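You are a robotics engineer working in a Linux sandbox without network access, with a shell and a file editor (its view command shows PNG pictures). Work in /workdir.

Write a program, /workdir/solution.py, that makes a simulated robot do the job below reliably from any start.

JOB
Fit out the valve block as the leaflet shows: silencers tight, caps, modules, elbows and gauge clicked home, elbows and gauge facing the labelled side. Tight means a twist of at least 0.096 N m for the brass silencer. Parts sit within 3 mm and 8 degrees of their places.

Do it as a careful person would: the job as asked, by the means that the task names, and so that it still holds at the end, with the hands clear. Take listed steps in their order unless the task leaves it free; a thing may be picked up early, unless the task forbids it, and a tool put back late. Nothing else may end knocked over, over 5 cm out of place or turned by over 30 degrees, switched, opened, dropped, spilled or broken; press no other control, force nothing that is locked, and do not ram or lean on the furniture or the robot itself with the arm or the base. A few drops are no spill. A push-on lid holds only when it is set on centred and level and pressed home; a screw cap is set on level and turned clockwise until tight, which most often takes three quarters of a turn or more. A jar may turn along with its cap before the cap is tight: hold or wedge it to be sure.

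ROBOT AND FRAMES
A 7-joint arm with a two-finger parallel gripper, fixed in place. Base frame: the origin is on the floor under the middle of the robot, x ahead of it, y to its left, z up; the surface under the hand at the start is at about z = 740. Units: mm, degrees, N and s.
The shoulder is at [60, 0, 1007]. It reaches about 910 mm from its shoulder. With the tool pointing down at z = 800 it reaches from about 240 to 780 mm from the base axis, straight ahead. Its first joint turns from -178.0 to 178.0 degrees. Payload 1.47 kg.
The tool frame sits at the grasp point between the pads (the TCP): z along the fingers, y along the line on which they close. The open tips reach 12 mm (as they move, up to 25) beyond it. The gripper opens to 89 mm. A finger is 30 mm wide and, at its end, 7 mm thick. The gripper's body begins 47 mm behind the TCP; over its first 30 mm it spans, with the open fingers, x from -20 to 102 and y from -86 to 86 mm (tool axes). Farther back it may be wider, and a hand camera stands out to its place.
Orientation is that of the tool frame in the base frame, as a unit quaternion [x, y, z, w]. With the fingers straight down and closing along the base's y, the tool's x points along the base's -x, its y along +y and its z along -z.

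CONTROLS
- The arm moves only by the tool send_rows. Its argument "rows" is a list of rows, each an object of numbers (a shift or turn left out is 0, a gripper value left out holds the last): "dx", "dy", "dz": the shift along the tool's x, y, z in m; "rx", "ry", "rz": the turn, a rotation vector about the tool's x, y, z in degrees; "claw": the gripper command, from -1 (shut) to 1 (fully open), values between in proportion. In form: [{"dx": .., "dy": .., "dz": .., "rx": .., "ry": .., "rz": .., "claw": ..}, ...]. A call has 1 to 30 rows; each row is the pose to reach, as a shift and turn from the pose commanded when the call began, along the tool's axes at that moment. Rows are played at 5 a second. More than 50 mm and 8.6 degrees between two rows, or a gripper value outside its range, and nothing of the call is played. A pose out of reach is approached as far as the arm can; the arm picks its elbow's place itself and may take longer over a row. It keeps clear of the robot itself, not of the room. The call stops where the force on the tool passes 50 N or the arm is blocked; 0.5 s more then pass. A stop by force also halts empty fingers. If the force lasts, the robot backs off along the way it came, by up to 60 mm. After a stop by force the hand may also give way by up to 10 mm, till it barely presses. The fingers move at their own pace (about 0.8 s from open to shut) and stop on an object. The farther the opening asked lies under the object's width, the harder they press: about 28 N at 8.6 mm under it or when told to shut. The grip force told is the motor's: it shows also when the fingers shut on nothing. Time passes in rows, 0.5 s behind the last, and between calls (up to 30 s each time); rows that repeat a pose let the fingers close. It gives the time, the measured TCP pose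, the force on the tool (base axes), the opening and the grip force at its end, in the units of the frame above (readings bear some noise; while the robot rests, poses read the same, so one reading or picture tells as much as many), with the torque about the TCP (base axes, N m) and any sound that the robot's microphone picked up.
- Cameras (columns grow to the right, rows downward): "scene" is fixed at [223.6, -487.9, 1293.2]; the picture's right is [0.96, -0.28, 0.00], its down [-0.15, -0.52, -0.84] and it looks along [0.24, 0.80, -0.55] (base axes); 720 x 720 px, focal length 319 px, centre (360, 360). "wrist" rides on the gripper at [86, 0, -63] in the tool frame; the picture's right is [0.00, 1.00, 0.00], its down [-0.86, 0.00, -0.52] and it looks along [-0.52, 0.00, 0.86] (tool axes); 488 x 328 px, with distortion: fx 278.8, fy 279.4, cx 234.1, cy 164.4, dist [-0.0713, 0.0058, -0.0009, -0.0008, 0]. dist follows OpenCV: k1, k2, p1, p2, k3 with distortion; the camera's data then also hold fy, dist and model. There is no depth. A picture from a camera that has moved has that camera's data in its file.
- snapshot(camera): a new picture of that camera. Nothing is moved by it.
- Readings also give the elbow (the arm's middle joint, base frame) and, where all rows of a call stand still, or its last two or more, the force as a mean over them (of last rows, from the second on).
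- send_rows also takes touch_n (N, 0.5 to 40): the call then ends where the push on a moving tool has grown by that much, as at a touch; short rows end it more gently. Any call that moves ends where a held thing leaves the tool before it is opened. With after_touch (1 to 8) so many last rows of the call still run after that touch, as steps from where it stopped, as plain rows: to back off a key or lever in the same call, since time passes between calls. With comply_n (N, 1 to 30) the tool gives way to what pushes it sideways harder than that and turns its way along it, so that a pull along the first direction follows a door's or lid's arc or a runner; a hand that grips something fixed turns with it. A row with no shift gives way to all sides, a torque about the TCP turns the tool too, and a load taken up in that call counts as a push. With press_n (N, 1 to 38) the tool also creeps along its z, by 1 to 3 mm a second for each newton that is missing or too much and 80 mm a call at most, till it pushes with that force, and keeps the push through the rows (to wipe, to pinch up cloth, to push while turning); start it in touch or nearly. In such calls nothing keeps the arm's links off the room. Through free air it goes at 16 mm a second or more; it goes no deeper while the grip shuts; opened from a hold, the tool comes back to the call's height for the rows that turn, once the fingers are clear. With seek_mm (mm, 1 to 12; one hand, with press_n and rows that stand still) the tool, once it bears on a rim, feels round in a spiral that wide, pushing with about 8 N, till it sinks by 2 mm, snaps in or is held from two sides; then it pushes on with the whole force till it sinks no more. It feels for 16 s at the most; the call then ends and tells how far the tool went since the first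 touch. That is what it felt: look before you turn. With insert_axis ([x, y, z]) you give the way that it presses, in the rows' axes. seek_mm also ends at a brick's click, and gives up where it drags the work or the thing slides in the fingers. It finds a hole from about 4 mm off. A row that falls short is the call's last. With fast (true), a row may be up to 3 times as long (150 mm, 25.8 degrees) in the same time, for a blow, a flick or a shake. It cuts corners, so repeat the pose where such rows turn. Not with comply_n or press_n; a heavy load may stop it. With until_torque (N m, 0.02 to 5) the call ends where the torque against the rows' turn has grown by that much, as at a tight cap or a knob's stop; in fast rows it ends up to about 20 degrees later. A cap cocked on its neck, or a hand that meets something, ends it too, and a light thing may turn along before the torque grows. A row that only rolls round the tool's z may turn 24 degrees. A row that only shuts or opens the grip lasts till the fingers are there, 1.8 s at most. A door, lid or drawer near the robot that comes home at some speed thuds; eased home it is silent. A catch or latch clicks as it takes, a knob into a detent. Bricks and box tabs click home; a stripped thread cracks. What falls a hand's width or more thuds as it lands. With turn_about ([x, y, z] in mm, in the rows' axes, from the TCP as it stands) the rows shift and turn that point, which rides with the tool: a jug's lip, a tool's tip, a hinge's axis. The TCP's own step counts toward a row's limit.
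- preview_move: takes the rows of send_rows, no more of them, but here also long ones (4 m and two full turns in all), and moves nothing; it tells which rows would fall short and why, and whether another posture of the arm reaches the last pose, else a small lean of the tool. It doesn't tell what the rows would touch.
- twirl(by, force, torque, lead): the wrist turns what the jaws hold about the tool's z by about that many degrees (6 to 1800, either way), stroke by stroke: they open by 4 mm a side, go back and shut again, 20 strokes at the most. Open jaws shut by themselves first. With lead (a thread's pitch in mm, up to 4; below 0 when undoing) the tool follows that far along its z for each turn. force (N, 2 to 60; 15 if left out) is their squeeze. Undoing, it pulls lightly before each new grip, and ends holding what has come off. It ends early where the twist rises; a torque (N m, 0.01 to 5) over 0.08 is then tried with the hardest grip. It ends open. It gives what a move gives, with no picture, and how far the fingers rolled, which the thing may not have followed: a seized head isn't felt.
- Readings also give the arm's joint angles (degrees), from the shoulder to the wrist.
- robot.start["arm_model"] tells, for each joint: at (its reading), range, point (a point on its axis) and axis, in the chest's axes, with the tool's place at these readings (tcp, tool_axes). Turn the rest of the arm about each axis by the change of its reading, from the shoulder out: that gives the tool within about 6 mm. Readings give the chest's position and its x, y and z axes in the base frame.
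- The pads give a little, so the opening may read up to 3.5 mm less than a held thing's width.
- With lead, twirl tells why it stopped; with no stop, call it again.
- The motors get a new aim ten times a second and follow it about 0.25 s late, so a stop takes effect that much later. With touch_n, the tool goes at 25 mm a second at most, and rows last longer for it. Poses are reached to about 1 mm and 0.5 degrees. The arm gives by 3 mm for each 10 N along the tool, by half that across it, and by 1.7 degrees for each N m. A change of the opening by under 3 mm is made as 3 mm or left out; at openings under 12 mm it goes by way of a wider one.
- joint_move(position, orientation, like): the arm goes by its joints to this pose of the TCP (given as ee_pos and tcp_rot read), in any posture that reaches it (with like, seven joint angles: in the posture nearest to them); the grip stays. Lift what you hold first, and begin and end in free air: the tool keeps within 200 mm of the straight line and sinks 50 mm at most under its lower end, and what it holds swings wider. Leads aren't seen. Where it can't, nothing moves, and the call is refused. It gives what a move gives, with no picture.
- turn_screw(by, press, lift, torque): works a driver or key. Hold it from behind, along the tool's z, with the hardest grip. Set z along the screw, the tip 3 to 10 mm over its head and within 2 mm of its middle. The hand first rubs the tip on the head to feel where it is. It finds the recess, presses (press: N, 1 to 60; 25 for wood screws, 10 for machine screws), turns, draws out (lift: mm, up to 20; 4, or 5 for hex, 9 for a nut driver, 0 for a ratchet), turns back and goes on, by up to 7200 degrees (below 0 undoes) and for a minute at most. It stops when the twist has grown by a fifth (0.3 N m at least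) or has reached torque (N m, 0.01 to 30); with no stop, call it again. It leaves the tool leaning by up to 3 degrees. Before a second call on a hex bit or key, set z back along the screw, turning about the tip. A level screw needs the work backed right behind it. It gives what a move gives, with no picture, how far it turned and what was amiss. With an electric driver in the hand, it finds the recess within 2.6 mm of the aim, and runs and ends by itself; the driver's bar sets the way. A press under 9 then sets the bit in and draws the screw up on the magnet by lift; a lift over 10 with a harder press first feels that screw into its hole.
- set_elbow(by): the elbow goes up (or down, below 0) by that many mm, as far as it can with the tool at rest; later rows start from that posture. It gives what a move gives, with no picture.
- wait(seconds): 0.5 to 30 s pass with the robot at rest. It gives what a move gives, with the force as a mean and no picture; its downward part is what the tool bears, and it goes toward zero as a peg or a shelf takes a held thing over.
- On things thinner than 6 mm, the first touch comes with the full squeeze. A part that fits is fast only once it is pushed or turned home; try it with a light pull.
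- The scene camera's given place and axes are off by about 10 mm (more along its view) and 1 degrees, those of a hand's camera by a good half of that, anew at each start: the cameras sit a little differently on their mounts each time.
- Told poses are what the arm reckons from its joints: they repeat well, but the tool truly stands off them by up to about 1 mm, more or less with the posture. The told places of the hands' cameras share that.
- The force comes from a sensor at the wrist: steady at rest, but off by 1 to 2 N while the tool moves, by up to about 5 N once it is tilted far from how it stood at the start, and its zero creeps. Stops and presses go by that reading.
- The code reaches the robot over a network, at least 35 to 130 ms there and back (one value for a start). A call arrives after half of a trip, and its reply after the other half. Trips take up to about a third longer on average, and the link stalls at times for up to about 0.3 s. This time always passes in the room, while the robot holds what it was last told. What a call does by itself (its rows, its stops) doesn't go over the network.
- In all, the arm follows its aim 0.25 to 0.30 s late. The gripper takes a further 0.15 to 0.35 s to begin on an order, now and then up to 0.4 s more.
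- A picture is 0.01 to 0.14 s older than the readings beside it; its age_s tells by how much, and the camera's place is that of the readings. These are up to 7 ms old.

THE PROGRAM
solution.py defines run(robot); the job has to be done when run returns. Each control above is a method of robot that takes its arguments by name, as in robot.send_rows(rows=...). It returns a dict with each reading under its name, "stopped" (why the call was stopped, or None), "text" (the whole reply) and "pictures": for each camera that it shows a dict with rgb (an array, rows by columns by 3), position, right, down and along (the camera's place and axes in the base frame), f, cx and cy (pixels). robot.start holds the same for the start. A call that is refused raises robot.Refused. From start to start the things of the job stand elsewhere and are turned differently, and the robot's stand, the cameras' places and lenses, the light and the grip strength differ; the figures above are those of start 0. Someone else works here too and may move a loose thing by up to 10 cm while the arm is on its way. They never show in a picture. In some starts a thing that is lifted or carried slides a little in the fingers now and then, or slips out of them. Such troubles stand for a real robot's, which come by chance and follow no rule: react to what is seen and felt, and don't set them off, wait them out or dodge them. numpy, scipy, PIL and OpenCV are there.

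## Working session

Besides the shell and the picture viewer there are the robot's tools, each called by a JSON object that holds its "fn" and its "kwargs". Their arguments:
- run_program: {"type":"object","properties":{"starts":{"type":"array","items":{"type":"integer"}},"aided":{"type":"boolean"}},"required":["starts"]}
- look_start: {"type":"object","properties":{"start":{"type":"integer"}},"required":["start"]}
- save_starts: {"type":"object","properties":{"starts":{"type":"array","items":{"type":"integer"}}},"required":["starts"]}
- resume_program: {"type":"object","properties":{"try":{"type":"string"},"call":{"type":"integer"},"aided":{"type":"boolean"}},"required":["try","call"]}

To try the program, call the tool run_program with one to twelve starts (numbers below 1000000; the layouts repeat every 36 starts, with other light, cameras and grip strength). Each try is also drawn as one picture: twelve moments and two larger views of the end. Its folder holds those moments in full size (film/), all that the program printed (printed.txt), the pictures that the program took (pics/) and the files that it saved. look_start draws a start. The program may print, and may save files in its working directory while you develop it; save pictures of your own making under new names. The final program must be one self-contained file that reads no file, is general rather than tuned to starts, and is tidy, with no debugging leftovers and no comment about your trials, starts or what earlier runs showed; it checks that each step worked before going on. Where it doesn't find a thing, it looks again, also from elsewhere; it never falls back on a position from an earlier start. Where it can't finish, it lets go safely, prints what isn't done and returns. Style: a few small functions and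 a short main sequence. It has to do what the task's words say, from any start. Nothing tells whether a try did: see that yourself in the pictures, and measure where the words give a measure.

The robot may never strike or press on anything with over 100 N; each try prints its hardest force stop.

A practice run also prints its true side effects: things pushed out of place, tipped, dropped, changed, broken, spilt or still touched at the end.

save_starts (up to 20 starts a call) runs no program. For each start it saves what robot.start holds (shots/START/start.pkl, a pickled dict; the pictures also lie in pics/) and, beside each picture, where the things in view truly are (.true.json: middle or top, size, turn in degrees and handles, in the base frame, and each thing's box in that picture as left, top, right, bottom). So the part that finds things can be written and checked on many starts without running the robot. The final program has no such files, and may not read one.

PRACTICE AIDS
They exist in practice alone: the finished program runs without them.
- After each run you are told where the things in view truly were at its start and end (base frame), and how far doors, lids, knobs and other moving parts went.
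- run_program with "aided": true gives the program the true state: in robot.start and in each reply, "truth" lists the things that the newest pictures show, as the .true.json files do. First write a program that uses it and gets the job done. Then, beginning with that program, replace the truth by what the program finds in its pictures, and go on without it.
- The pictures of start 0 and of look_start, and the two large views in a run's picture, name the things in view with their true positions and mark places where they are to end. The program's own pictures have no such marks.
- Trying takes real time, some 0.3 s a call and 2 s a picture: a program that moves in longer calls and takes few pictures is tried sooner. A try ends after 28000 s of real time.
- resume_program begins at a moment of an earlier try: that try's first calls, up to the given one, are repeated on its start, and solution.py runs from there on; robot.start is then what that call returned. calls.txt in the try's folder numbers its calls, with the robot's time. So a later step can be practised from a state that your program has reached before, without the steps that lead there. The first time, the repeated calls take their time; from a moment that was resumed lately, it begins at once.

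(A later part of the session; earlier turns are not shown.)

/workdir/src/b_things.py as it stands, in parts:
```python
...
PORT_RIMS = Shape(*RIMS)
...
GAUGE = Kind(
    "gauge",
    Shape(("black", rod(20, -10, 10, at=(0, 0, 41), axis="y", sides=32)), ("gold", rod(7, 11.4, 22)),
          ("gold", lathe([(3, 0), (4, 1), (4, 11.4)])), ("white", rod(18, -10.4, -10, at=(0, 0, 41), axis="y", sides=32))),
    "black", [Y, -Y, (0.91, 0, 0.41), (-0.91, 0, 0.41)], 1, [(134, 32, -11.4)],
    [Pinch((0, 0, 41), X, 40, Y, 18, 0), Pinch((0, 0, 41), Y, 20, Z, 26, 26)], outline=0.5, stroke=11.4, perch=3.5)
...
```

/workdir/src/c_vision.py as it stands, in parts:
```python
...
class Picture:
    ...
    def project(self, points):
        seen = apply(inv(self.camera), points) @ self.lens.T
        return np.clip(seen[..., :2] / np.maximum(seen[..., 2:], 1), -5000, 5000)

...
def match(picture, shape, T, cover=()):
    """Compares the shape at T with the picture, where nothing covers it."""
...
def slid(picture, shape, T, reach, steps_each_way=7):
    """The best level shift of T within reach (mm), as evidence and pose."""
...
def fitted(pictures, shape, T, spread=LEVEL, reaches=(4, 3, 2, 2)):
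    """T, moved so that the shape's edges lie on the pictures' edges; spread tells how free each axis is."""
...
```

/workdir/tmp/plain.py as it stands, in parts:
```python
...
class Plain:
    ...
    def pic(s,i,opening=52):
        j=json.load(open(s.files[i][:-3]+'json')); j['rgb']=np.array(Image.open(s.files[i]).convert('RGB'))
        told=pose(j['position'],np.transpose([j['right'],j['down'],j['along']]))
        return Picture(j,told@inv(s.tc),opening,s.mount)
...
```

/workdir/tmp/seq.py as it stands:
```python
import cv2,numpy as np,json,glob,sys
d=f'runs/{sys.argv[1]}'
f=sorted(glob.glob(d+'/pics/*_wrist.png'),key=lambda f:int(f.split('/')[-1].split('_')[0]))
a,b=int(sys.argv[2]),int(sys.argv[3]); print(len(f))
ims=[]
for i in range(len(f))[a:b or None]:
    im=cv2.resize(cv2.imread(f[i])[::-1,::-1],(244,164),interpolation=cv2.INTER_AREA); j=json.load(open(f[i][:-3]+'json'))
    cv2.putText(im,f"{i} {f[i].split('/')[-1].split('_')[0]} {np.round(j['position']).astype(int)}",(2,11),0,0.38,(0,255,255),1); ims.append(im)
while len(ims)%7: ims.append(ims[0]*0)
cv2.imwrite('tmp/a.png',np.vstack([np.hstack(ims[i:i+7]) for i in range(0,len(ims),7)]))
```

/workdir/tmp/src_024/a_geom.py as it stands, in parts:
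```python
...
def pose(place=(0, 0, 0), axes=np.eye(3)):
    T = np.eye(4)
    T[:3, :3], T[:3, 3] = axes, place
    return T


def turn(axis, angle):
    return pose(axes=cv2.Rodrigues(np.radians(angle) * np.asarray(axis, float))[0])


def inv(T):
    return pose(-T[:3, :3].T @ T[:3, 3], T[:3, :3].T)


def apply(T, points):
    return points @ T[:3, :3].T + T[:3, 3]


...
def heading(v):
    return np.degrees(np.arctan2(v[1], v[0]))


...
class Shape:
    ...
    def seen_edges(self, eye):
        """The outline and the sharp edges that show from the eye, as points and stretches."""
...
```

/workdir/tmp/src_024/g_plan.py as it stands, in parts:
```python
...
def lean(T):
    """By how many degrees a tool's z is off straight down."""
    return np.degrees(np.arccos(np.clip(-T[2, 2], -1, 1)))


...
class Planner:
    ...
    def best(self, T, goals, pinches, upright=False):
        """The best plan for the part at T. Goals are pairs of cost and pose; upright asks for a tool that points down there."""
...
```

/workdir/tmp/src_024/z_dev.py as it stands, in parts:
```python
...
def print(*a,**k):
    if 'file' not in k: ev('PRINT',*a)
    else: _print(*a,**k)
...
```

{"fn": "run_program", "kwargs": {"starts": [71,47,48,50,51,52,58,60,70,107]}}

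```text
start 71: the program ran to its end; ended at 3939 s after 2317 calls; force stops 0; side effects: none; picture: runs/025_start71/film.png
truly, at the start (base frame, mm): valve coil middle [303.0, 679.0, 757.0], turned -86.0 degrees; valve coil middle [346.0, 571.0, 757.0], turned -126.0 degrees; valve coil middle [290.0, 271.0, 757.0], turned 73.0 degrees; valve coil middle [219.0, 566.0, 757.0], turned -130.0 degrees; brass silencer middle [767.0, 244.0, 749.0], turned -47.0 degrees; brass silencer middle [919.0, 114.0, 749.0], turned 27.0 degrees; coil cap middle [282.0, 599.0, 747.0], turned 34.0 degrees; coil cap middle [306.0, 541.0, 747.0], turned -146.0 degrees; coil cap middle [409.0, 295.0, 747.0], turned -76.0 degrees; indicator module middle [427.0, 217.0, 750.0], turned 124.0 degrees; indicator module middle [571.0, 446.0, 750.0], turned -19.0 degrees; indicator module middle [223.0, 330.0, 750.0], turned -177.0 degrees; air elbow middle [599.0, 367.0, 747.0], turned -97.0 degrees; air elbow middle [646.0, 15.0, 747.0], turned 138.0 degrees; air elbow middle [695.0, 345.0, 747.0], turned -32.0 degrees; air elbow middle [851.0, 178.0, 747.0], turned 40.0 degrees
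truly, at the end (base frame, mm): valve coil middle [557.0, 305.0, 793.0], turned -45.0 degrees; valve coil middle [483.0, 378.0, 793.0], turned -45.0 degrees; valve coil middle [447.0, 415.0, 793.0], turned -45.0 degrees; valve coil middle [520.0, 342.0, 793.0], turned -45.0 degrees; brass silencer middle [564.0, 228.0, 787.0], turned -135.0 degrees; brass silencer middle [369.0, 423.0, 787.0], turned -134.0 degrees; coil cap middle [530.0, 352.0, 817.0], turned 79.0 degrees; coil cap middle [494.0, 389.0, 817.0], turned -109.0 degrees; coil cap middle [567.0, 315.0, 817.0], turned -3.0 degrees; coil cap middle [457.0, 426.0, 817.0], turned -26.0 degrees; indicator module middle [545.0, 293.0, 799.0], turned 45.0 degrees; indicator module middle [471.0, 366.0, 799.0], turned 135.0 degrees; indicator module middle [435.0, 403.0, 799.0], turned 45.0 degrees; indicator module middle [508.0, 330.0, 799.0], turned 135.0 degrees; air elbow middle [475.0, 297.0, 782.0], turned -45.0 degrees; air elbow middle [402.0, 371.0, 782.0], turned -44.0 degrees
Trying again: the arm was stopped on its way: the held thing left the tool; the commanded pose is now the measured one.
Trying again: the arm was stopped on its way: the held thing left the tool; the commanded pose is now the measured one.
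Trying again: the elbow is not where it was seen.
Trying again: the elbow has moved.
Trying again: the elbow is not where it was seen.
Trying again: the elbow is not where it was seen.
Trying again: the elbow is not where it was seen.
Trying again: the arm was stopped on its way: the held thing left the tool; the commanded pose is now the measured one.
All parts are fitted.

start 47: the program ran to its end; ended at 2589 s after 1661 calls; force stops 0; side effects: none; picture: runs/025_start47/film.png
truly, at the start (base frame, mm): valve coil middle [533.0, 445.0, 757.0], turned -100.0 degrees; valve coil middle [664.0, 541.0, 757.0], turned -9.0 degrees; valve coil middle [685.0, 457.0, 757.0], turned 131.0 degrees; valve coil middle [718.0, 259.0, 757.0], turned 49.0 degrees; brass silencer middle [725.0, -207.0, 749.0], turned 73.0 degrees; brass silencer middle [649.0, 274.0, 749.0], turned 128.0 degrees; coil cap middle [412.0, 411.0, 747.0], turned 127.0 degrees; coil cap middle [322.0, 460.0, 747.0], turned -13.0 degrees; coil cap middle [433.0, 254.0, 747.0], turned -141.0 degrees; coil cap middle [367.0, 140.0, 747.0], turned 176.0 degrees; indicator module middle [560.0, 546.0, 750.0], turned 157.0 degrees; indicator module middle [365.0, 361.0, 750.0], turned 39.0 degrees; indicator module middle [464.0, 570.0, 750.0], turned 13.0 degrees; indicator module middle [371.0, 432.0, 750.0], turned 76.0 degrees; air elbow middle [654.0, 87.0, 747.0], turned -160.0 degrees; air elbow middle [421.0, -97.0, 747.0], turned -32.0 degrees
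truly, at the end (base frame, mm): valve coil middle [559.0, 226.0, 793.0], turned -90.0 degrees; valve coil middle [559.0, 122.0, 793.0], turned -90.0 degrees; valve coil middle [559.0, 174.0, 793.0], turned -90.0 degrees; valve coil middle [559.0, 278.0, 793.0], turned -90.0 degrees; brass silencer middle [510.0, 338.0, 787.0], turned -174.0 degrees; brass silencer middle [510.0, 62.0, 787.0], turned -120.0 degrees; coil cap middle [574.0, 174.0, 817.0], turned 113.0 degrees; coil cap middle [574.0, 122.0, 817.0], turned -4.0 degrees; coil cap middle [574.0, 226.0, 817.0], turned -131.0 degrees; coil cap middle [574.0, 278.0, 817.0], turned 173.0 degrees; indicator module middle [542.0, 175.0, 799.0], turned -90.0 degrees; indicator module middle [542.0, 278.0, 799.0], turned 90.0 degrees; indicator module middle [542.0, 123.0, 799.0], turned 90.0 degrees; indicator module middle [542.0, 226.0, 799.0], turned 90.0 degrees; air elbow middle [496.0, 226.0, 782.0], turned -90.0 degrees; air elbow middle [496.0, 174.0, 782.0], turned -90.0 degrees
Trying again: the arm was stopped: stopped in row 2: the held thing left the tool; the commanded pose is now the measured one.
All parts are fitted.

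start 48: the program ran to its end; ended at 2356 s after 1507 calls; force stops 0; side effects: none; picture: runs/025_start48/film.png
truly, at the start (base frame, mm): valve coil middle [86.0, 600.0, 757.0], turned -48.0 degrees; valve coil middle [141.0, 804.0, 757.0], turned -53.0 degrees; valve coil middle [461.0, 455.0, 757.0], turned -2.0 degrees; valve coil middle [364.0, 594.0, 757.0], turned 169.0 degrees; brass silencer middle [283.0, 334.0, 749.0], turned 109.0 degrees; brass silencer middle [236.0, 291.0, 749.0], turned -123.0 degrees; coil cap middle [246.0, 393.0, 747.0], turned -153.0 degrees; coil cap middle [260.0, 657.0, 747.0], turned 117.0 degrees; coil cap middle [-14.0, 619.0, 747.0], turned -147.0 degrees; coil cap middle [18.0, 641.0, 747.0], turned 155.0 degrees; indicator module middle [118.0, 405.0, 750.0], turned 126.0 degrees; indicator module middle [189.0, 384.0, 750.0], turned 153.0 degrees; indicator module middle [208.0, 584.0, 750.0], turned -84.0 degrees; indicator module middle [174.0, 519.0, 750.0], turned 151.0 degrees; air elbow middle [260.0, 212.0, 747.0], turned -174.0 degrees; air elbow middle [635.0, -65.0, 747.0], turned 80.0 degrees
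truly, at the end (base frame, mm): valve coil middle [414.0, 376.0, 793.0], turned -45.0 degrees; valve coil middle [451.0, 340.0, 793.0], turned -45.0 degrees; valve coil middle [340.0, 450.0, 793.0], turned -45.0 degrees; valve coil middle [377.0, 414.0, 793.0], turned -45.0 degrees; brass silencer middle [263.0, 458.0, 787.0], turned 45.0 degrees; brass silencer middle [458.0, 263.0, 787.0], turned -135.0 degrees; coil cap middle [351.0, 461.0, 817.0], turned -89.0 degrees; coil cap middle [388.0, 424.0, 817.0], turned 154.0 degrees; coil cap middle [461.0, 351.0, 817.0], turned -94.0 degrees; coil cap middle [424.0, 387.0, 817.0], turned -166.0 degrees; indicator module middle [439.0, 328.0, 799.0], turned 135.0 degrees; indicator module middle [328.0, 438.0, 799.0], turned 135.0 degrees; indicator module middle [402.0, 364.0, 799.0], turned 45.0 degrees; indicator module middle [365.0, 402.0, 799.0], turned 45.0 degrees; air elbow middle [296.0, 406.0, 782.0], turned -45.0 degrees; air elbow middle [406.0, 296.0, 782.0], turned -45.0 degrees
All parts are fitted.

start 50: the program ran to its end; ended at 2495 s after 1632 calls; force stops 0; side effects: none; picture: runs/025_start50/film.png
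truly, at the start (base frame, mm): valve coil middle [603.0, 114.0, 757.0], turned -46.0 degrees; valve coil middle [372.0, 42.0, 757.0], turned 162.0 degrees; valve coil middle [374.0, -205.0, 757.0], turned 32.0 degrees; valve coil middle [369.0, -80.0, 757.0], turned 116.0 degrees; brass silencer middle [547.0, -411.0, 749.0], turned 82.0 degrees; brass silencer middle [602.0, -192.0, 749.0], turned 11.0 degrees; coil cap middle [542.0, 153.0, 747.0], turned -43.0 degrees; coil cap middle [394.0, 118.0, 747.0], turned -52.0 degrees; coil cap middle [365.0, -266.0, 747.0], turned 48.0 degrees; coil cap middle [278.0, -76.0, 747.0], turned -53.0 degrees; indicator module middle [442.0, 182.0, 750.0], turned -47.0 degrees; indicator module middle [544.0, 50.0, 750.0], turned 10.0 degrees; indicator module middle [490.0, 105.0, 750.0], turned -177.0 degrees; indicator module middle [334.0, 109.0, 750.0], turned 79.0 degrees; air elbow middle [308.0, -269.0, 747.0], turned -99.0 degrees; air elbow middle [348.0, -351.0, 747.0], turned 167.0 degrees
truly, at the end (base frame, mm): valve coil middle [509.0, -278.0, 793.0], turned -90.0 degrees; valve coil middle [509.0, -226.0, 793.0], turned -90.0 degrees; valve coil middle [509.0, -122.0, 793.0], turned -89.0 degrees; valve coil middle [509.0, -174.0, 793.0], turned -90.0 degrees; brass silencer middle [460.0, -62.0, 787.0], turned 0.0 degrees; brass silencer middle [460.0, -338.0, 787.0], turned -60.0 degrees; coil cap middle [524.0, -226.0, 817.0], turned -39.0 degrees; coil cap middle [524.0, -174.0, 817.0], turned -48.0 degrees; coil cap middle [524.0, -122.0, 817.0], turned 65.0 degrees; coil cap middle [524.0, -278.0, 817.0], turned 77.0 degrees; indicator module middle [492.0, -278.0, 799.0], turned 0.0 degrees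; indicator module middle [492.0, -122.0, 799.0], turned 1.0 degrees; indicator module middle [492.0, -174.0, 799.0], turned 180.0 degrees; indicator module middle [492.0, -226.0, 799.0], turned 90.0 degrees; air elbow middle [446.0, -174.0, 782.0], turned -89.0 degrees; air elbow middle [446.0, -226.0, 782.0], turned -91.0 degrees
Trying again: the arm was stopped on its way: the held thing left the tool; the commanded pose is now the measured one.
Trying again: the arm was stopped on its way: the held thing left the tool; the commanded pose is now the measured one.
Trying again: the arm was stopped on its way: the held thing left the tool; the commanded pose is now the measured one.
All parts are fitted.

start 51: the program ran to its end; ended at 2654 s after 1679 calls; force stops 0; side effects: none; picture: runs/025_start51/film.png
truly, at the start (base frame, mm): valve coil middle [56.0, 539.0, 757.0], turned -150.0 degrees; valve coil middle [204.0, 406.0, 757.0], turned -80.0 degrees; valve coil middle [339.0, 301.0, 757.0], turned -151.0 degrees; valve coil middle [386.0, 190.0, 757.0], turned 13.0 degrees; brass silencer middle [574.0, 402.0, 749.0], turned 119.0 degrees; brass silencer middle [819.0, 121.0, 749.0], turned 91.0 degrees; coil cap middle [260.0, 493.0, 747.0], turned 143.0 degrees; coil cap middle [392.0, 584.0, 747.0], turned -89.0 degrees; coil cap middle [337.0, 552.0, 747.0], turned 179.0 degrees; coil cap middle [532.0, 462.0, 747.0], turned -2.0 degrees; indicator module middle [273.0, 200.0, 750.0], turned 85.0 degrees; indicator module middle [287.0, 403.0, 750.0], turned -119.0 degrees; indicator module middle [218.0, 586.0, 750.0], turned -9.0 degrees; indicator module middle [429.0, 140.0, 750.0], turned 120.0 degrees; air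 elbow middle [572.0, -18.0, 747.0], turned 159.0 degrees; air elbow middle [506.0, 43.0, 747.0], turned -24.0 degrees
truly, at the end (base frame, mm): valve coil middle [556.0, 234.0, 793.0], turned -45.0 degrees; valve coil middle [520.0, 270.0, 793.0], turned -45.0 degrees; valve coil middle [483.0, 307.0, 793.0], turned -45.0 degrees; valve coil middle [447.0, 344.0, 793.0], turned -45.0 degrees; brass silencer middle [564.0, 157.0, 787.0], turned -130.0 degrees; brass silencer middle [369.0, 352.0, 787.0], turned 96.0 degrees; coil cap middle [567.0, 245.0, 817.0], turned -178.0 degrees; coil cap middle [494.0, 318.0, 817.0], turned 153.0 degrees; coil cap middle [530.0, 281.0, 817.0], turned -125.0 degrees; coil cap middle [457.0, 355.0, 817.0], turned 43.0 degrees; indicator module middle [508.0, 258.0, 799.0], turned 135.0 degrees; indicator module middle [471.0, 295.0, 799.0], turned 135.0 degrees; indicator module middle [544.0, 222.0, 799.0], turned 45.0 degrees; indicator module middle [435.0, 332.0, 799.0], turned 135.0 degrees; air elbow middle [439.0, 263.0, 782.0], turned -45.0 degrees; air elbow middle [402.0, 300.0, 782.0], turned -44.0 degrees
Trying again: the arm was stopped on its way: the held thing left the tool; the commanded pose is now the measured one.
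Trying again: the arm was stopped on its way: the held thing left the tool; the commanded pose is now the measured one.
Trying again: the cap has moved.
Trying again: the arm was stopped on its way: the held thing left the tool; the commanded pose is now the measured one.
All parts are fitted.

start 52: the program ran to its end; ended at 2469 s after 1544 calls; force stops 0; side effects: none; picture: runs/025_start52/film.png
truly, at the start (base frame, mm): valve coil middle [511.0, 306.0, 757.0], turned 145.0 degrees; valve coil middle [582.0, 205.0, 757.0], turned -66.0 degrees; valve coil middle [429.0, 420.0, 757.0], turned -167.0 degrees; valve coil middle [478.0, 129.0, 757.0], turned 93.0 degrees; brass silencer middle [506.0, -218.0, 749.0], turned -9.0 degrees; brass silencer middle [491.0, -361.0, 749.0], turned 68.0 degrees; coil cap middle [451.0, 192.0, 747.0], turned 160.0 degrees; coil cap middle [575.0, 373.0, 747.0], turned -49.0 degrees; coil cap middle [627.0, 350.0, 747.0], turned -107.0 degrees; coil cap middle [476.0, -99.0, 747.0], turned 22.0 degrees; indicator module middle [364.0, 145.0, 750.0], turned 21.0 degrees; indicator module middle [501.0, 187.0, 750.0], turned -146.0 degrees; indicator module middle [488.0, 28.0, 750.0], turned -37.0 degrees; indicator module middle [722.0, 232.0, 750.0], turned -157.0 degrees; air elbow middle [709.0, -114.0, 747.0], turned -25.0 degrees; air elbow middle [700.0, -193.0, 747.0], turned 71.0 degrees
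truly, at the end (base frame, mm): valve coil middle [609.0, -76.0, 793.0], turned -90.0 degrees; valve coil middle [609.0, -24.0, 793.0], turned -90.0 degrees; valve coil middle [609.0, -128.0, 793.0], turned -90.0 degrees; valve coil middle [609.0, 28.0, 793.0], turned -90.0 degrees; brass silencer middle [560.0, -188.0, 787.0], turned 60.0 degrees; brass silencer middle [560.0, 88.0, 787.0], turned -180.0 degrees; coil cap middle [624.0, -24.0, 817.0], turned 166.0 degrees; coil cap middle [624.0, -128.0, 817.0], turned -54.0 degrees; coil cap middle [624.0, -76.0, 817.0], turned -97.0 degrees; coil cap middle [624.0, 28.0, 817.0], turned 22.0 degrees; indicator module middle [592.0, -76.0, 799.0], turned 0.0 degrees; indicator module middle [592.0, -24.0, 799.0], turned 0.0 degrees; indicator module middle [592.0, 29.0, 799.0], turned 90.0 degrees; indicator module middle [592.0, -128.0, 799.0], turned 0.0 degrees; air elbow middle [546.0, 28.0, 782.0], turned -90.0 degrees; air elbow middle [546.0, -76.0, 782.0], turned -90.0 degrees
All parts are fitted.

start 58: the program ran to its end; ended at 3246 s after 2058 calls; force stops 0; side effects: none; picture: runs/025_start58/film.png
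truly, at the start (base frame, mm): valve coil middle [311.0, 476.0, 757.0], turned -90.0 degrees; valve coil middle [234.0, 418.0, 757.0], turned -171.0 degrees; valve coil middle [551.0, 521.0, 757.0], turned -67.0 degrees; valve coil middle [299.0, 701.0, 757.0], turned -110.0 degrees; brass silencer middle [510.0, 258.0, 749.0], turned -160.0 degrees; brass silencer middle [739.0, 197.0, 754.0], turned 75.0 degrees; coil cap middle [270.0, 558.0, 747.0], turned -113.0 degrees; coil cap middle [467.0, 554.0, 747.0], turned 92.0 degrees; coil cap middle [326.0, 406.0, 747.0], turned -31.0 degrees; coil cap middle [609.0, 447.0, 747.0], turned 75.0 degrees; indicator module middle [461.0, 239.0, 750.0], turned 122.0 degrees; indicator module middle [206.0, 502.0, 750.0], turned -40.0 degrees; indicator module middle [371.0, 299.0, 750.0], turned -59.0 degrees; indicator module middle [358.0, 627.0, 750.0], turned -179.0 degrees; air elbow middle [617.0, 124.0, 747.0], turned 121.0 degrees; air elbow middle [708.0, 150.0, 748.0], turned -77.0 degrees
truly, at the end (base frame, mm): valve coil middle [589.0, 343.0, 793.0], turned -45.0 degrees; valve coil middle [625.0, 306.0, 793.0], turned -45.0 degrees; valve coil middle [552.0, 380.0, 793.0], turned -45.0 degrees; valve coil middle [663.0, 269.0, 793.0], turned -45.0 degrees; brass silencer middle [670.0, 192.0, 787.0], turned 170.0 degrees; brass silencer middle [475.0, 387.0, 787.0], turned -135.0 degrees; coil cap middle [673.0, 280.0, 817.0], turned -59.0 degrees; coil cap middle [600.0, 353.0, 817.0], turned 145.0 degrees; coil cap middle [636.0, 317.0, 817.0], turned 120.0 degrees; coil cap middle [563.0, 390.0, 817.0], turned 117.0 degrees; indicator module middle [540.0, 368.0, 799.0], turned -45.0 degrees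; indicator module middle [651.0, 257.0, 799.0], turned 45.0 degrees; indicator module middle [577.0, 331.0, 799.0], turned 135.0 degrees; indicator module middle [613.0, 294.0, 799.0], turned 45.0 degrees; air elbow middle [545.0, 298.0, 782.0], turned -45.0 degrees; air elbow middle [508.0, 335.0, 782.0], turned -44.0 degrees
Trying again: the silencer is not where it was seen.
Trying again: the arm was stopped on its way: the held thing left the tool; the commanded pose is now the measured one.
Trying again: the arm was stopped on its way: the held thing left the tool; the commanded pose is now the measured one.
Trying again: the cap has moved.
Trying again: the gauge does not go in.
All parts are fitted.

start 60: the program ran to its end; ended at 3074 s after 2015 calls; force stops 0; side effects: none; picture: runs/025_start60/film.png
truly, at the start (base frame, mm): valve coil middle [398.0, 580.0, 757.0], turned 133.0 degrees; valve coil middle [294.0, 666.0, 757.0], turned -46.0 degrees; valve coil middle [92.0, 606.0, 757.0], turned 97.0 degrees; valve coil middle [384.0, 219.0, 757.0], turned 79.0 degrees; brass silencer middle [883.0, -75.0, 749.0], turned -98.0 degrees; brass silencer middle [755.0, 267.0, 749.0], turned -146.0 degrees; coil cap middle [114.0, 549.0, 747.0], turned 56.0 degrees; coil cap middle [164.0, 460.0, 747.0], turned -74.0 degrees; coil cap middle [218.0, 399.0, 747.0], turned 30.0 degrees; coil cap middle [588.0, 444.0, 747.0], turned -22.0 degrees; indicator module middle [371.0, 304.0, 750.0], turned -156.0 degrees; indicator module middle [273.0, 372.0, 750.0], turned -162.0 degrees; indicator module middle [101.0, 441.0, 750.0], turned -151.0 degrees; indicator module middle [241.0, 477.0, 750.0], turned 133.0 degrees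; air elbow middle [860.0, -14.0, 747.0], turned -125.0 degrees; air elbow middle [545.0, 69.0, 747.0], turned -68.0 degrees
truly, at the end (base frame, mm): valve coil middle [518.0, 343.0, 793.0], turned -45.0 degrees; valve coil middle [556.0, 306.0, 793.0], turned -45.0 degrees; valve coil middle [592.0, 269.0, 793.0], turned -45.0 degrees; valve coil middle [482.0, 379.0, 793.0], turned -45.0 degrees; brass silencer middle [405.0, 387.0, 787.0], turned -135.0 degrees; brass silencer middle [600.0, 192.0, 787.0], turned -134.0 degrees; coil cap middle [603.0, 280.0, 817.0], turned 97.0 degrees; coil cap middle [566.0, 317.0, 817.0], turned -44.0 degrees; coil cap middle [529.0, 353.0, 817.0], turned 53.0 degrees; coil cap middle [492.0, 390.0, 817.0], turned 32.0 degrees; indicator module middle [470.0, 367.0, 799.0], turned 135.0 degrees; indicator module middle [506.0, 331.0, 799.0], turned 45.0 degrees; indicator module middle [580.0, 257.0, 799.0], turned -45.0 degrees; indicator module middle [544.0, 294.0, 799.0], turned 45.0 degrees; air elbow middle [548.0, 225.0, 782.0], turned -44.0 degrees; air elbow middle [437.0, 335.0, 782.0], turned -44.0 degrees
Trying again: the silencer is not where it was seen.
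Trying again: the gauge does not go in.
Trying again: the gauge does not go in.
Trying again: the gauge does not go in.
All parts are fitted.

start 70: the program ran to its end; ended at 2849 s after 1771 calls; force stops 0; side effects: none; picture: runs/025_start70/film.png
truly, at the start (base frame, mm): valve coil middle [192.0, 533.0, 757.0], turned 132.0 degrees; valve coil middle [285.0, 305.0, 757.0], turned 176.0 degrees; valve coil middle [178.0, 721.0, 757.0], turned 151.0 degrees; valve coil middle [133.0, 579.0, 757.0], turned -115.0 degrees; brass silencer middle [751.0, -86.0, 749.0], turned 6.0 degrees; brass silencer middle [650.0, 350.0, 749.0], turned -168.0 degrees; coil cap middle [277.0, 450.0, 747.0], turned 162.0 degrees; coil cap middle [95.0, 534.0, 747.0], turned 111.0 degrees; coil cap middle [406.0, 158.0, 747.0], turned 141.0 degrees; coil cap middle [205.0, 470.0, 747.0], turned -170.0 degrees; indicator module middle [379.0, 721.0, 750.0], turned 105.0 degrees; indicator module middle [413.0, 587.0, 750.0], turned -108.0 degrees; indicator module middle [424.0, 234.0, 750.0], turned 64.0 degrees; indicator module middle [541.0, 452.0, 750.0], turned 4.0 degrees; air elbow middle [334.0, 253.0, 747.0], turned -142.0 degrees; air elbow middle [474.0, 205.0, 747.0], turned 97.0 degrees
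truly, at the end (base frame, mm): valve coil middle [483.0, 379.0, 793.0], turned -45.0 degrees; valve coil middle [446.0, 415.0, 793.0], turned -45.0 degrees; valve coil middle [556.0, 305.0, 793.0], turned -45.0 degrees; valve coil middle [519.0, 342.0, 793.0], turned -45.0 degrees; brass silencer middle [369.0, 423.0, 787.0], turned -134.0 degrees; brass silencer middle [564.0, 228.0, 787.0], turned -135.0 degrees; coil cap middle [494.0, 389.0, 817.0], turned -152.0 degrees; coil cap middle [567.0, 315.0, 817.0], turned 167.0 degrees; coil cap middle [457.0, 426.0, 817.0], turned 179.0 degrees; coil cap middle [530.0, 352.0, 817.0], turned -120.0 degrees; indicator module middle [544.0, 293.0, 799.0], turned 135.0 degrees; indicator module middle [507.0, 330.0, 799.0], turned 135.0 degrees; indicator module middle [471.0, 367.0, 799.0], turned 135.0 degrees; indicator module middle [434.0, 403.0, 799.0], turned -135.0 degrees; air elbow middle [439.0, 334.0, 782.0], turned -45.0 degrees; air elbow middle [402.0, 371.0, 782.0], turned -45.0 degrees
Trying again: the coil has moved.
Trying again: the arm was stopped on its way: the held thing left the tool; the commanded pose is now the measured one.
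Trying again: joint_move was refused: it found no way there; nothing moved.
Trying again: joint_move was refused: it found no way there; nothing moved.
All parts are fitted.

start 107: the program ran to its end; ended at 2795 s after 1700 calls; force stops 0; side effects: none; picture: runs/025_start107/film.png
truly, at the start (base frame, mm): valve coil middle [303.0, 679.0, 757.0], turned -86.0 degrees; valve coil middle [346.0, 571.0, 757.0], turned -126.0 degrees; valve coil middle [290.0, 271.0, 757.0], turned 73.0 degrees; valve coil middle [219.0, 566.0, 757.0], turned -130.0 degrees; brass silencer middle [767.0, 244.0, 749.0], turned -47.0 degrees; brass silencer middle [919.0, 113.0, 749.0], turned 27.0 degrees; coil cap middle [283.0, 599.0, 747.0], turned 34.0 degrees; coil cap middle [306.0, 540.0, 747.0], turned -146.0 degrees; coil cap middle [87.0, 591.0, 747.0], turned 172.0 degrees; coil cap middle [409.0, 295.0, 747.0], turned -76.0 degrees; indicator module middle [87.0, 510.0, 750.0], turned -89.0 degrees; indicator module middle [427.0, 217.0, 750.0], turned 124.0 degrees; indicator module middle [571.0, 446.0, 750.0], turned -19.0 degrees; indicator module middle [223.0, 330.0, 750.0], turned -177.0 degrees; air elbow middle [599.0, 367.0, 747.0], turned -97.0 degrees; air elbow middle [646.0, 14.0, 747.0], turned 138.0 degrees
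truly, at the end (base frame, mm): valve coil middle [557.0, 305.0, 793.0], turned -45.0 degrees; valve coil middle [483.0, 378.0, 793.0], turned -45.0 degrees; valve coil middle [446.0, 415.0, 793.0], turned -45.0 degrees; valve coil middle [520.0, 342.0, 793.0], turned -45.0 degrees; brass silencer middle [564.0, 228.0, 787.0], turned -135.0 degrees; brass silencer middle [369.0, 423.0, 787.0], turned -135.0 degrees; coil cap middle [530.0, 352.0, 817.0], turned 78.0 degrees; coil cap middle [494.0, 389.0, 817.0], turned 57.0 degrees; coil cap middle [567.0, 315.0, 817.0], turned -10.0 degrees; coil cap middle [457.0, 426.0, 817.0], turned 119.0 degrees; indicator module middle [508.0, 330.0, 799.0], turned 45.0 degrees; indicator module middle [434.0, 403.0, 799.0], turned 135.0 degrees; indicator module middle [545.0, 293.0, 799.0], turned 135.0 degrees; indicator module middle [471.0, 366.0, 799.0], turned 44.0 degrees; air elbow middle [475.0, 297.0, 782.0], turned -44.0 degrees; air elbow middle [402.0, 370.0, 782.0], turned -43.0 degrees
Trying again: the coil is not where it was seen.
Trying again: the elbow is not where it was seen.
All parts are fitted.
```

```bash
cd /workdir && cat tmp/gauges.py tmp/ends.py && python tmp/gauges.py 025 && cp tmp/a.png tmp/g025.png && python tmp/ends.py 025 && cp tmp/a.png tmp/e025.png
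```

```text
import cv2,numpy as np,sys,glob
ims=[]
for d in sorted(glob.glob(f'runs/{sys.argv[1]}_start*'),key=lambda d:int(d.split('start')[1])):
    if len(sys.argv)>2 and d.split('start')[1] not in sys.argv[2:]: continue
    f=sorted(glob.glob(d+'/pics/*_wrist.png'),key=lambda f:int(f.split('/')[-1].split('_')[0]))
    im=cv2.imread(f[-2])[::-1,::-1].copy(); cv2.putText(im,d[5:],(3,16),0,0.55,(0,255,0),2); ims.append(im)
while len(ims)%3: ims.append(ims[0]*0)
cv2.imwrite('tmp/a.png',np.vstack([np.hstack(ims[i:i+3]) for i in range(0,len(ims),3)]))
import cv2,numpy as np,sys,glob
ims=[]
for d in sorted(glob.glob(f'runs/{sys.argv[1]}_start*'),key=lambda d:int(d.split('start')[1])):
    if len(sys.argv)>2 and d.split('start')[1] not in sys.argv[2:]: continue
    im=cv2.imread(d+'/film.png')[600:1000,662:1258].copy(); cv2.putText(im,d[5:],(3,16),0,0.55,(0,255,0),2); ims.append(im)
while len(ims)%3: ims.append(ims[0]*0)
cv2.imwrite('tmp/a.png',np.vstack([np.hstack(ims[i:i+3]) for i in range(0,len(ims),3)]))
```

View /workdir/tmp/g025.png

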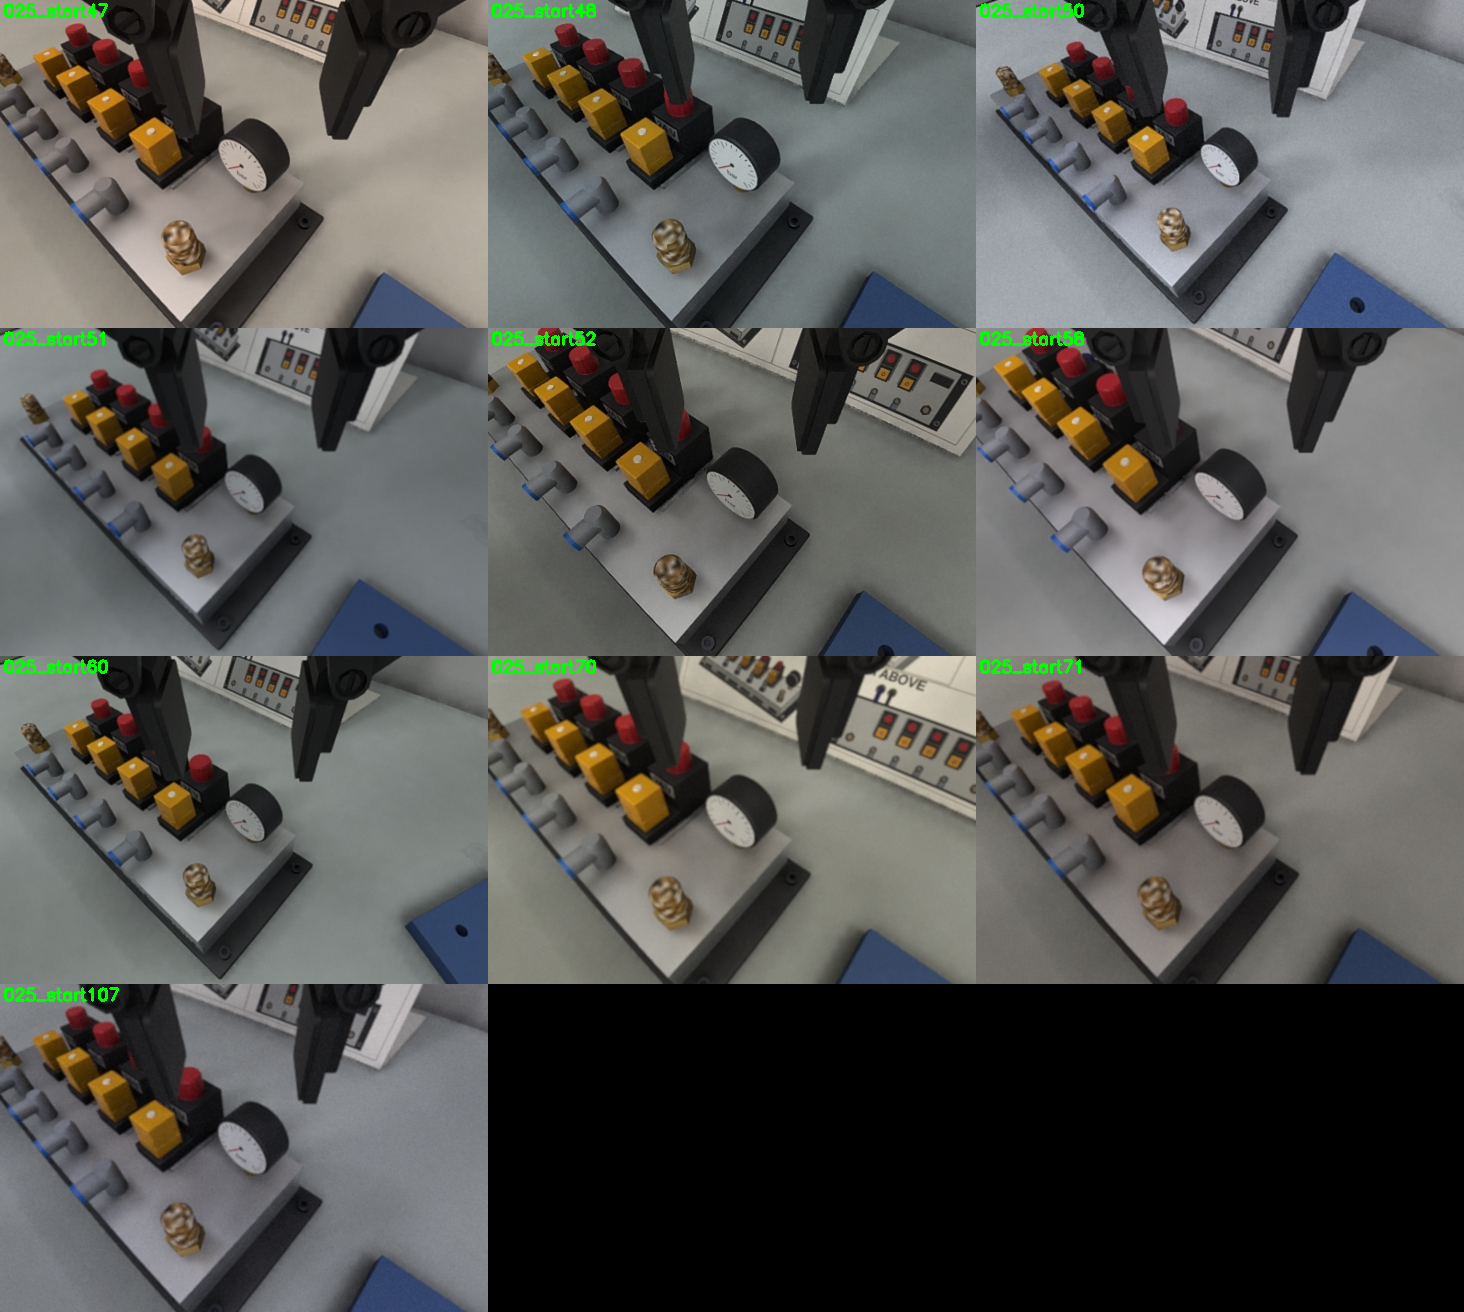

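View /workdir/tmp/e025.png

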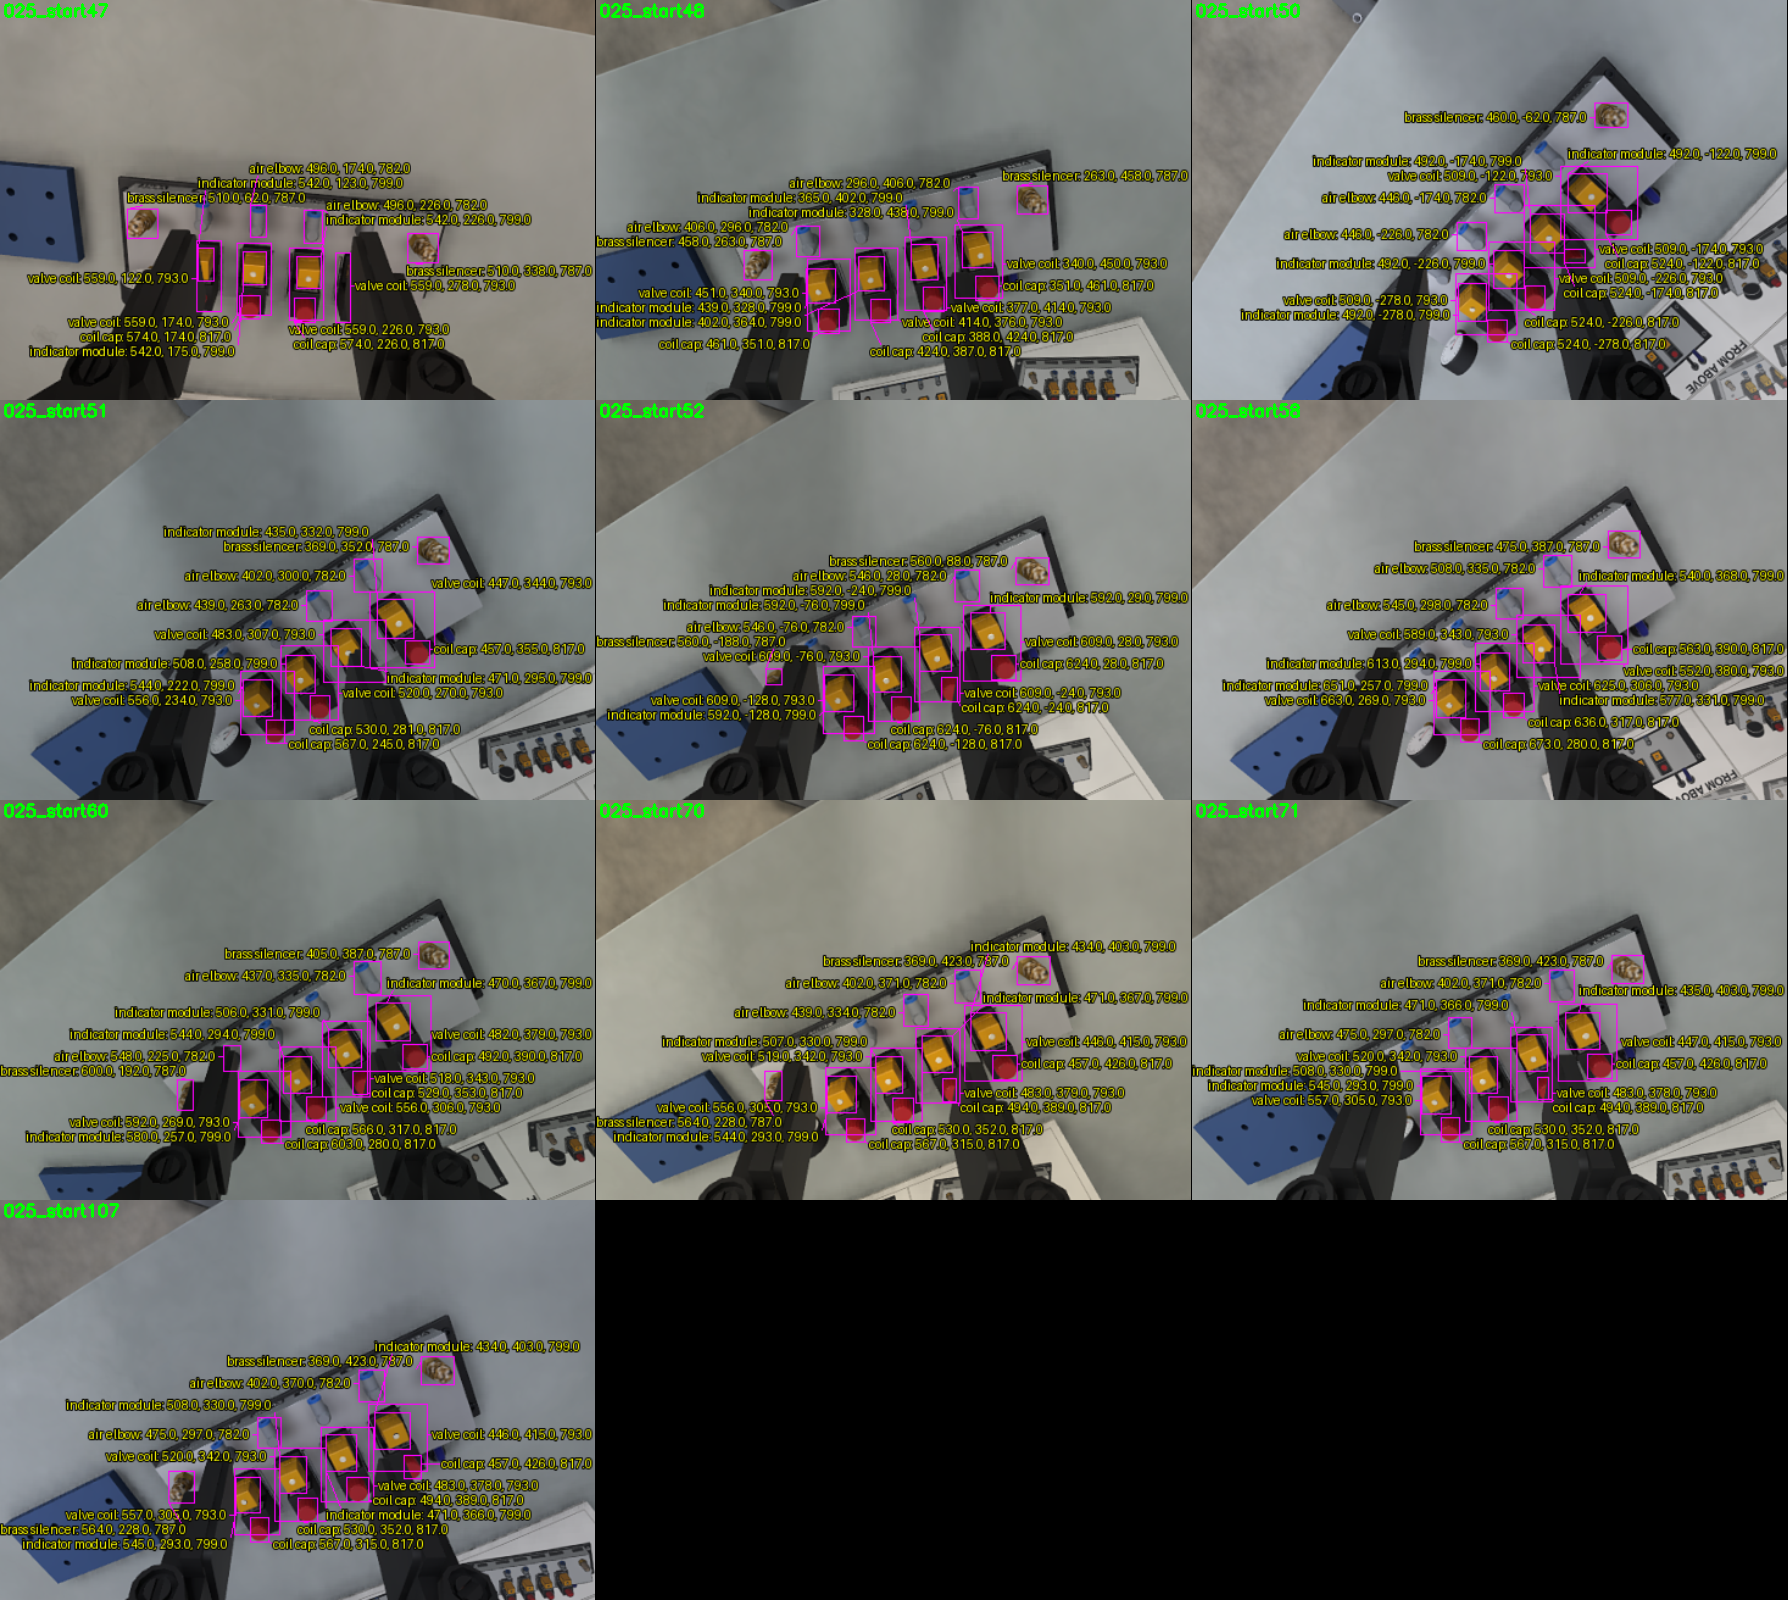

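```bash
cd /workdir && python tmp/seq.py 025_start60 -49 0 && cp tmp/a.png tmp/s60.png; python tmp/seq.py 025_start58 -28 0 && cp tmp/a.png tmp/s58.png; grep -c "gauge does not" runs/0{19,20,21,22,23,25}_start*/printed.txt | grep -v ":0"
```

```text
218
229
runs/021_start28/printed.txt:1
runs/023_start35/printed.txt:2
runs/025_start58/printed.txt:1
runs/025_start60/printed.txt:3grep: runs/022_start*/printed.txt: No such file or directory
```

View /workdir/tmp/s60.png

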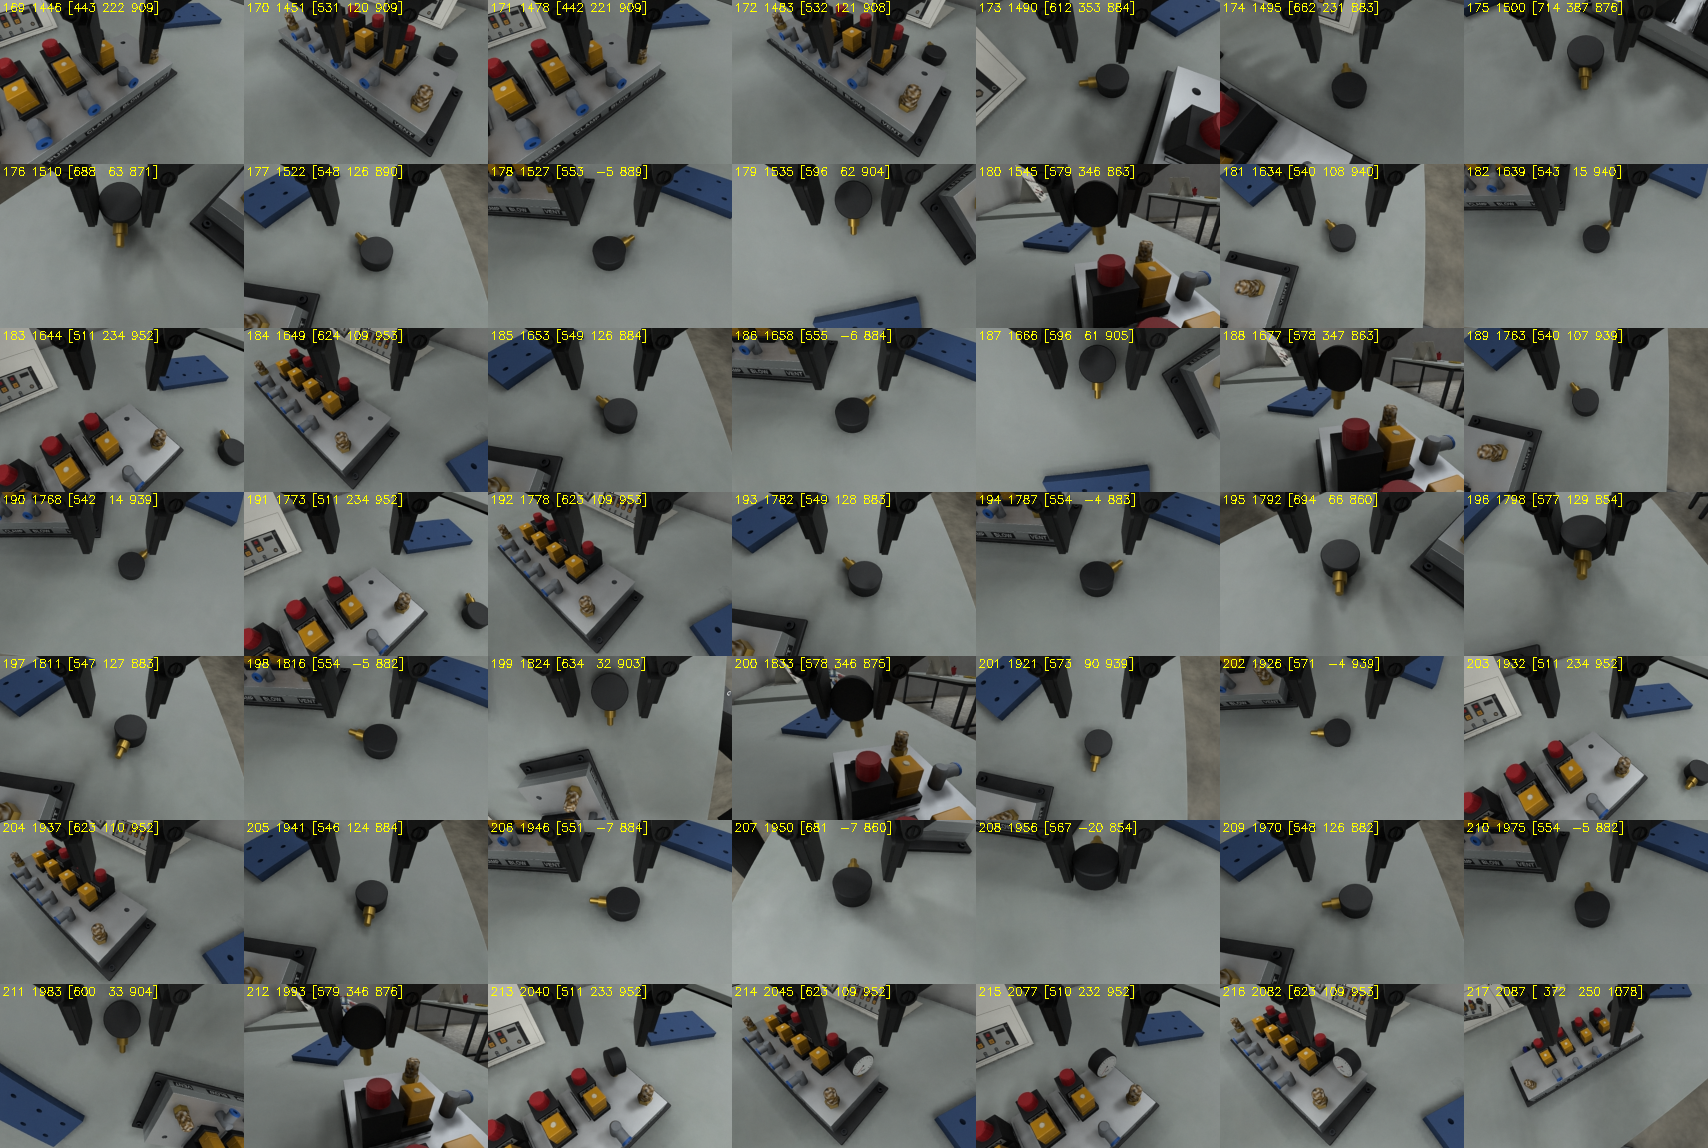

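```bash
cd /workdir && cat > tmp/k13.py <<'E'
exec(open('/workdir/tmp/plain.py').read())
run=sys.argv[1]; P=Plain(run); B=P.w.bench; P.seat(18)
seat=B.block@pose(GAUGE.seats[0]); ims=[]
print('block',B.block[:3,3],heading(B.block[:3,0]))
for i in map(int,sys.argv[2:]):
    p=P.pic(i,40); best=None
    for yaw in range(-75,76,15):
        for dz in (10,17,24):
            T=seat@pose((0,0,dz))@turn(Z,yaw)
            T=fitted([p],GAUGE.shape,slid(p,GAUGE.shape,T,6)[1],np.array([5,5,5,8,8,8]),(6,4,3,2,2))
            m=match(p,GAUGE.shape,T)
            if best is None or m.evidence>best[0].evidence: best=m,T
    m,T=best; R=inv(seat)@T
    print(i,'tip',R[:3,3],'axis',R[:3,2],'yaw %.0f'%heading(R[:3,0]),'lean %.0f'%lean(p.tool),'in tool',(inv(p.tool)@T)[:3,3],(inv(p.tool)@T)[:3,2],m)
    im=cv2.resize(p.rgb[...,::-1],None,fx=3,fy=3,interpolation=cv2.INTER_CUBIC); im=np.uint8(255*(im/255)**0.6)
    for sh,TT,c in ((GAUGE.shape,T,(0,255,0)),(PORT_RIMS,B.block,(0,0,255))):
        for u,v in p.project(apply(TT,sh.seen_edges(apply(inv(TT),p.eye))[0]))*3+1: cv2.circle(im,(int(u),int(v)),1,c,-1)
    ims.append(im[330:960,560:980][::-1,::-1])
cv2.imwrite('tmp/a.png',np.hstack(ims))
E
python tmp/k13.py 025_start60 180 188 200 212
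```

```text
Traceback (most recent call last):
  File "/workdir/tmp/k13.py", line 2, in <module>
    run=sys.argv[1]; P=Plain(run); B=P.w.bench; P.seat(18)
        ^^^
NameError: name 'sys' is not defined. Did you forget to import 'sys'?
```

View /workdir/tmp/a.png

```text
The path /workdir/tmp/a.png does not exist. Please provide a valid path.
```

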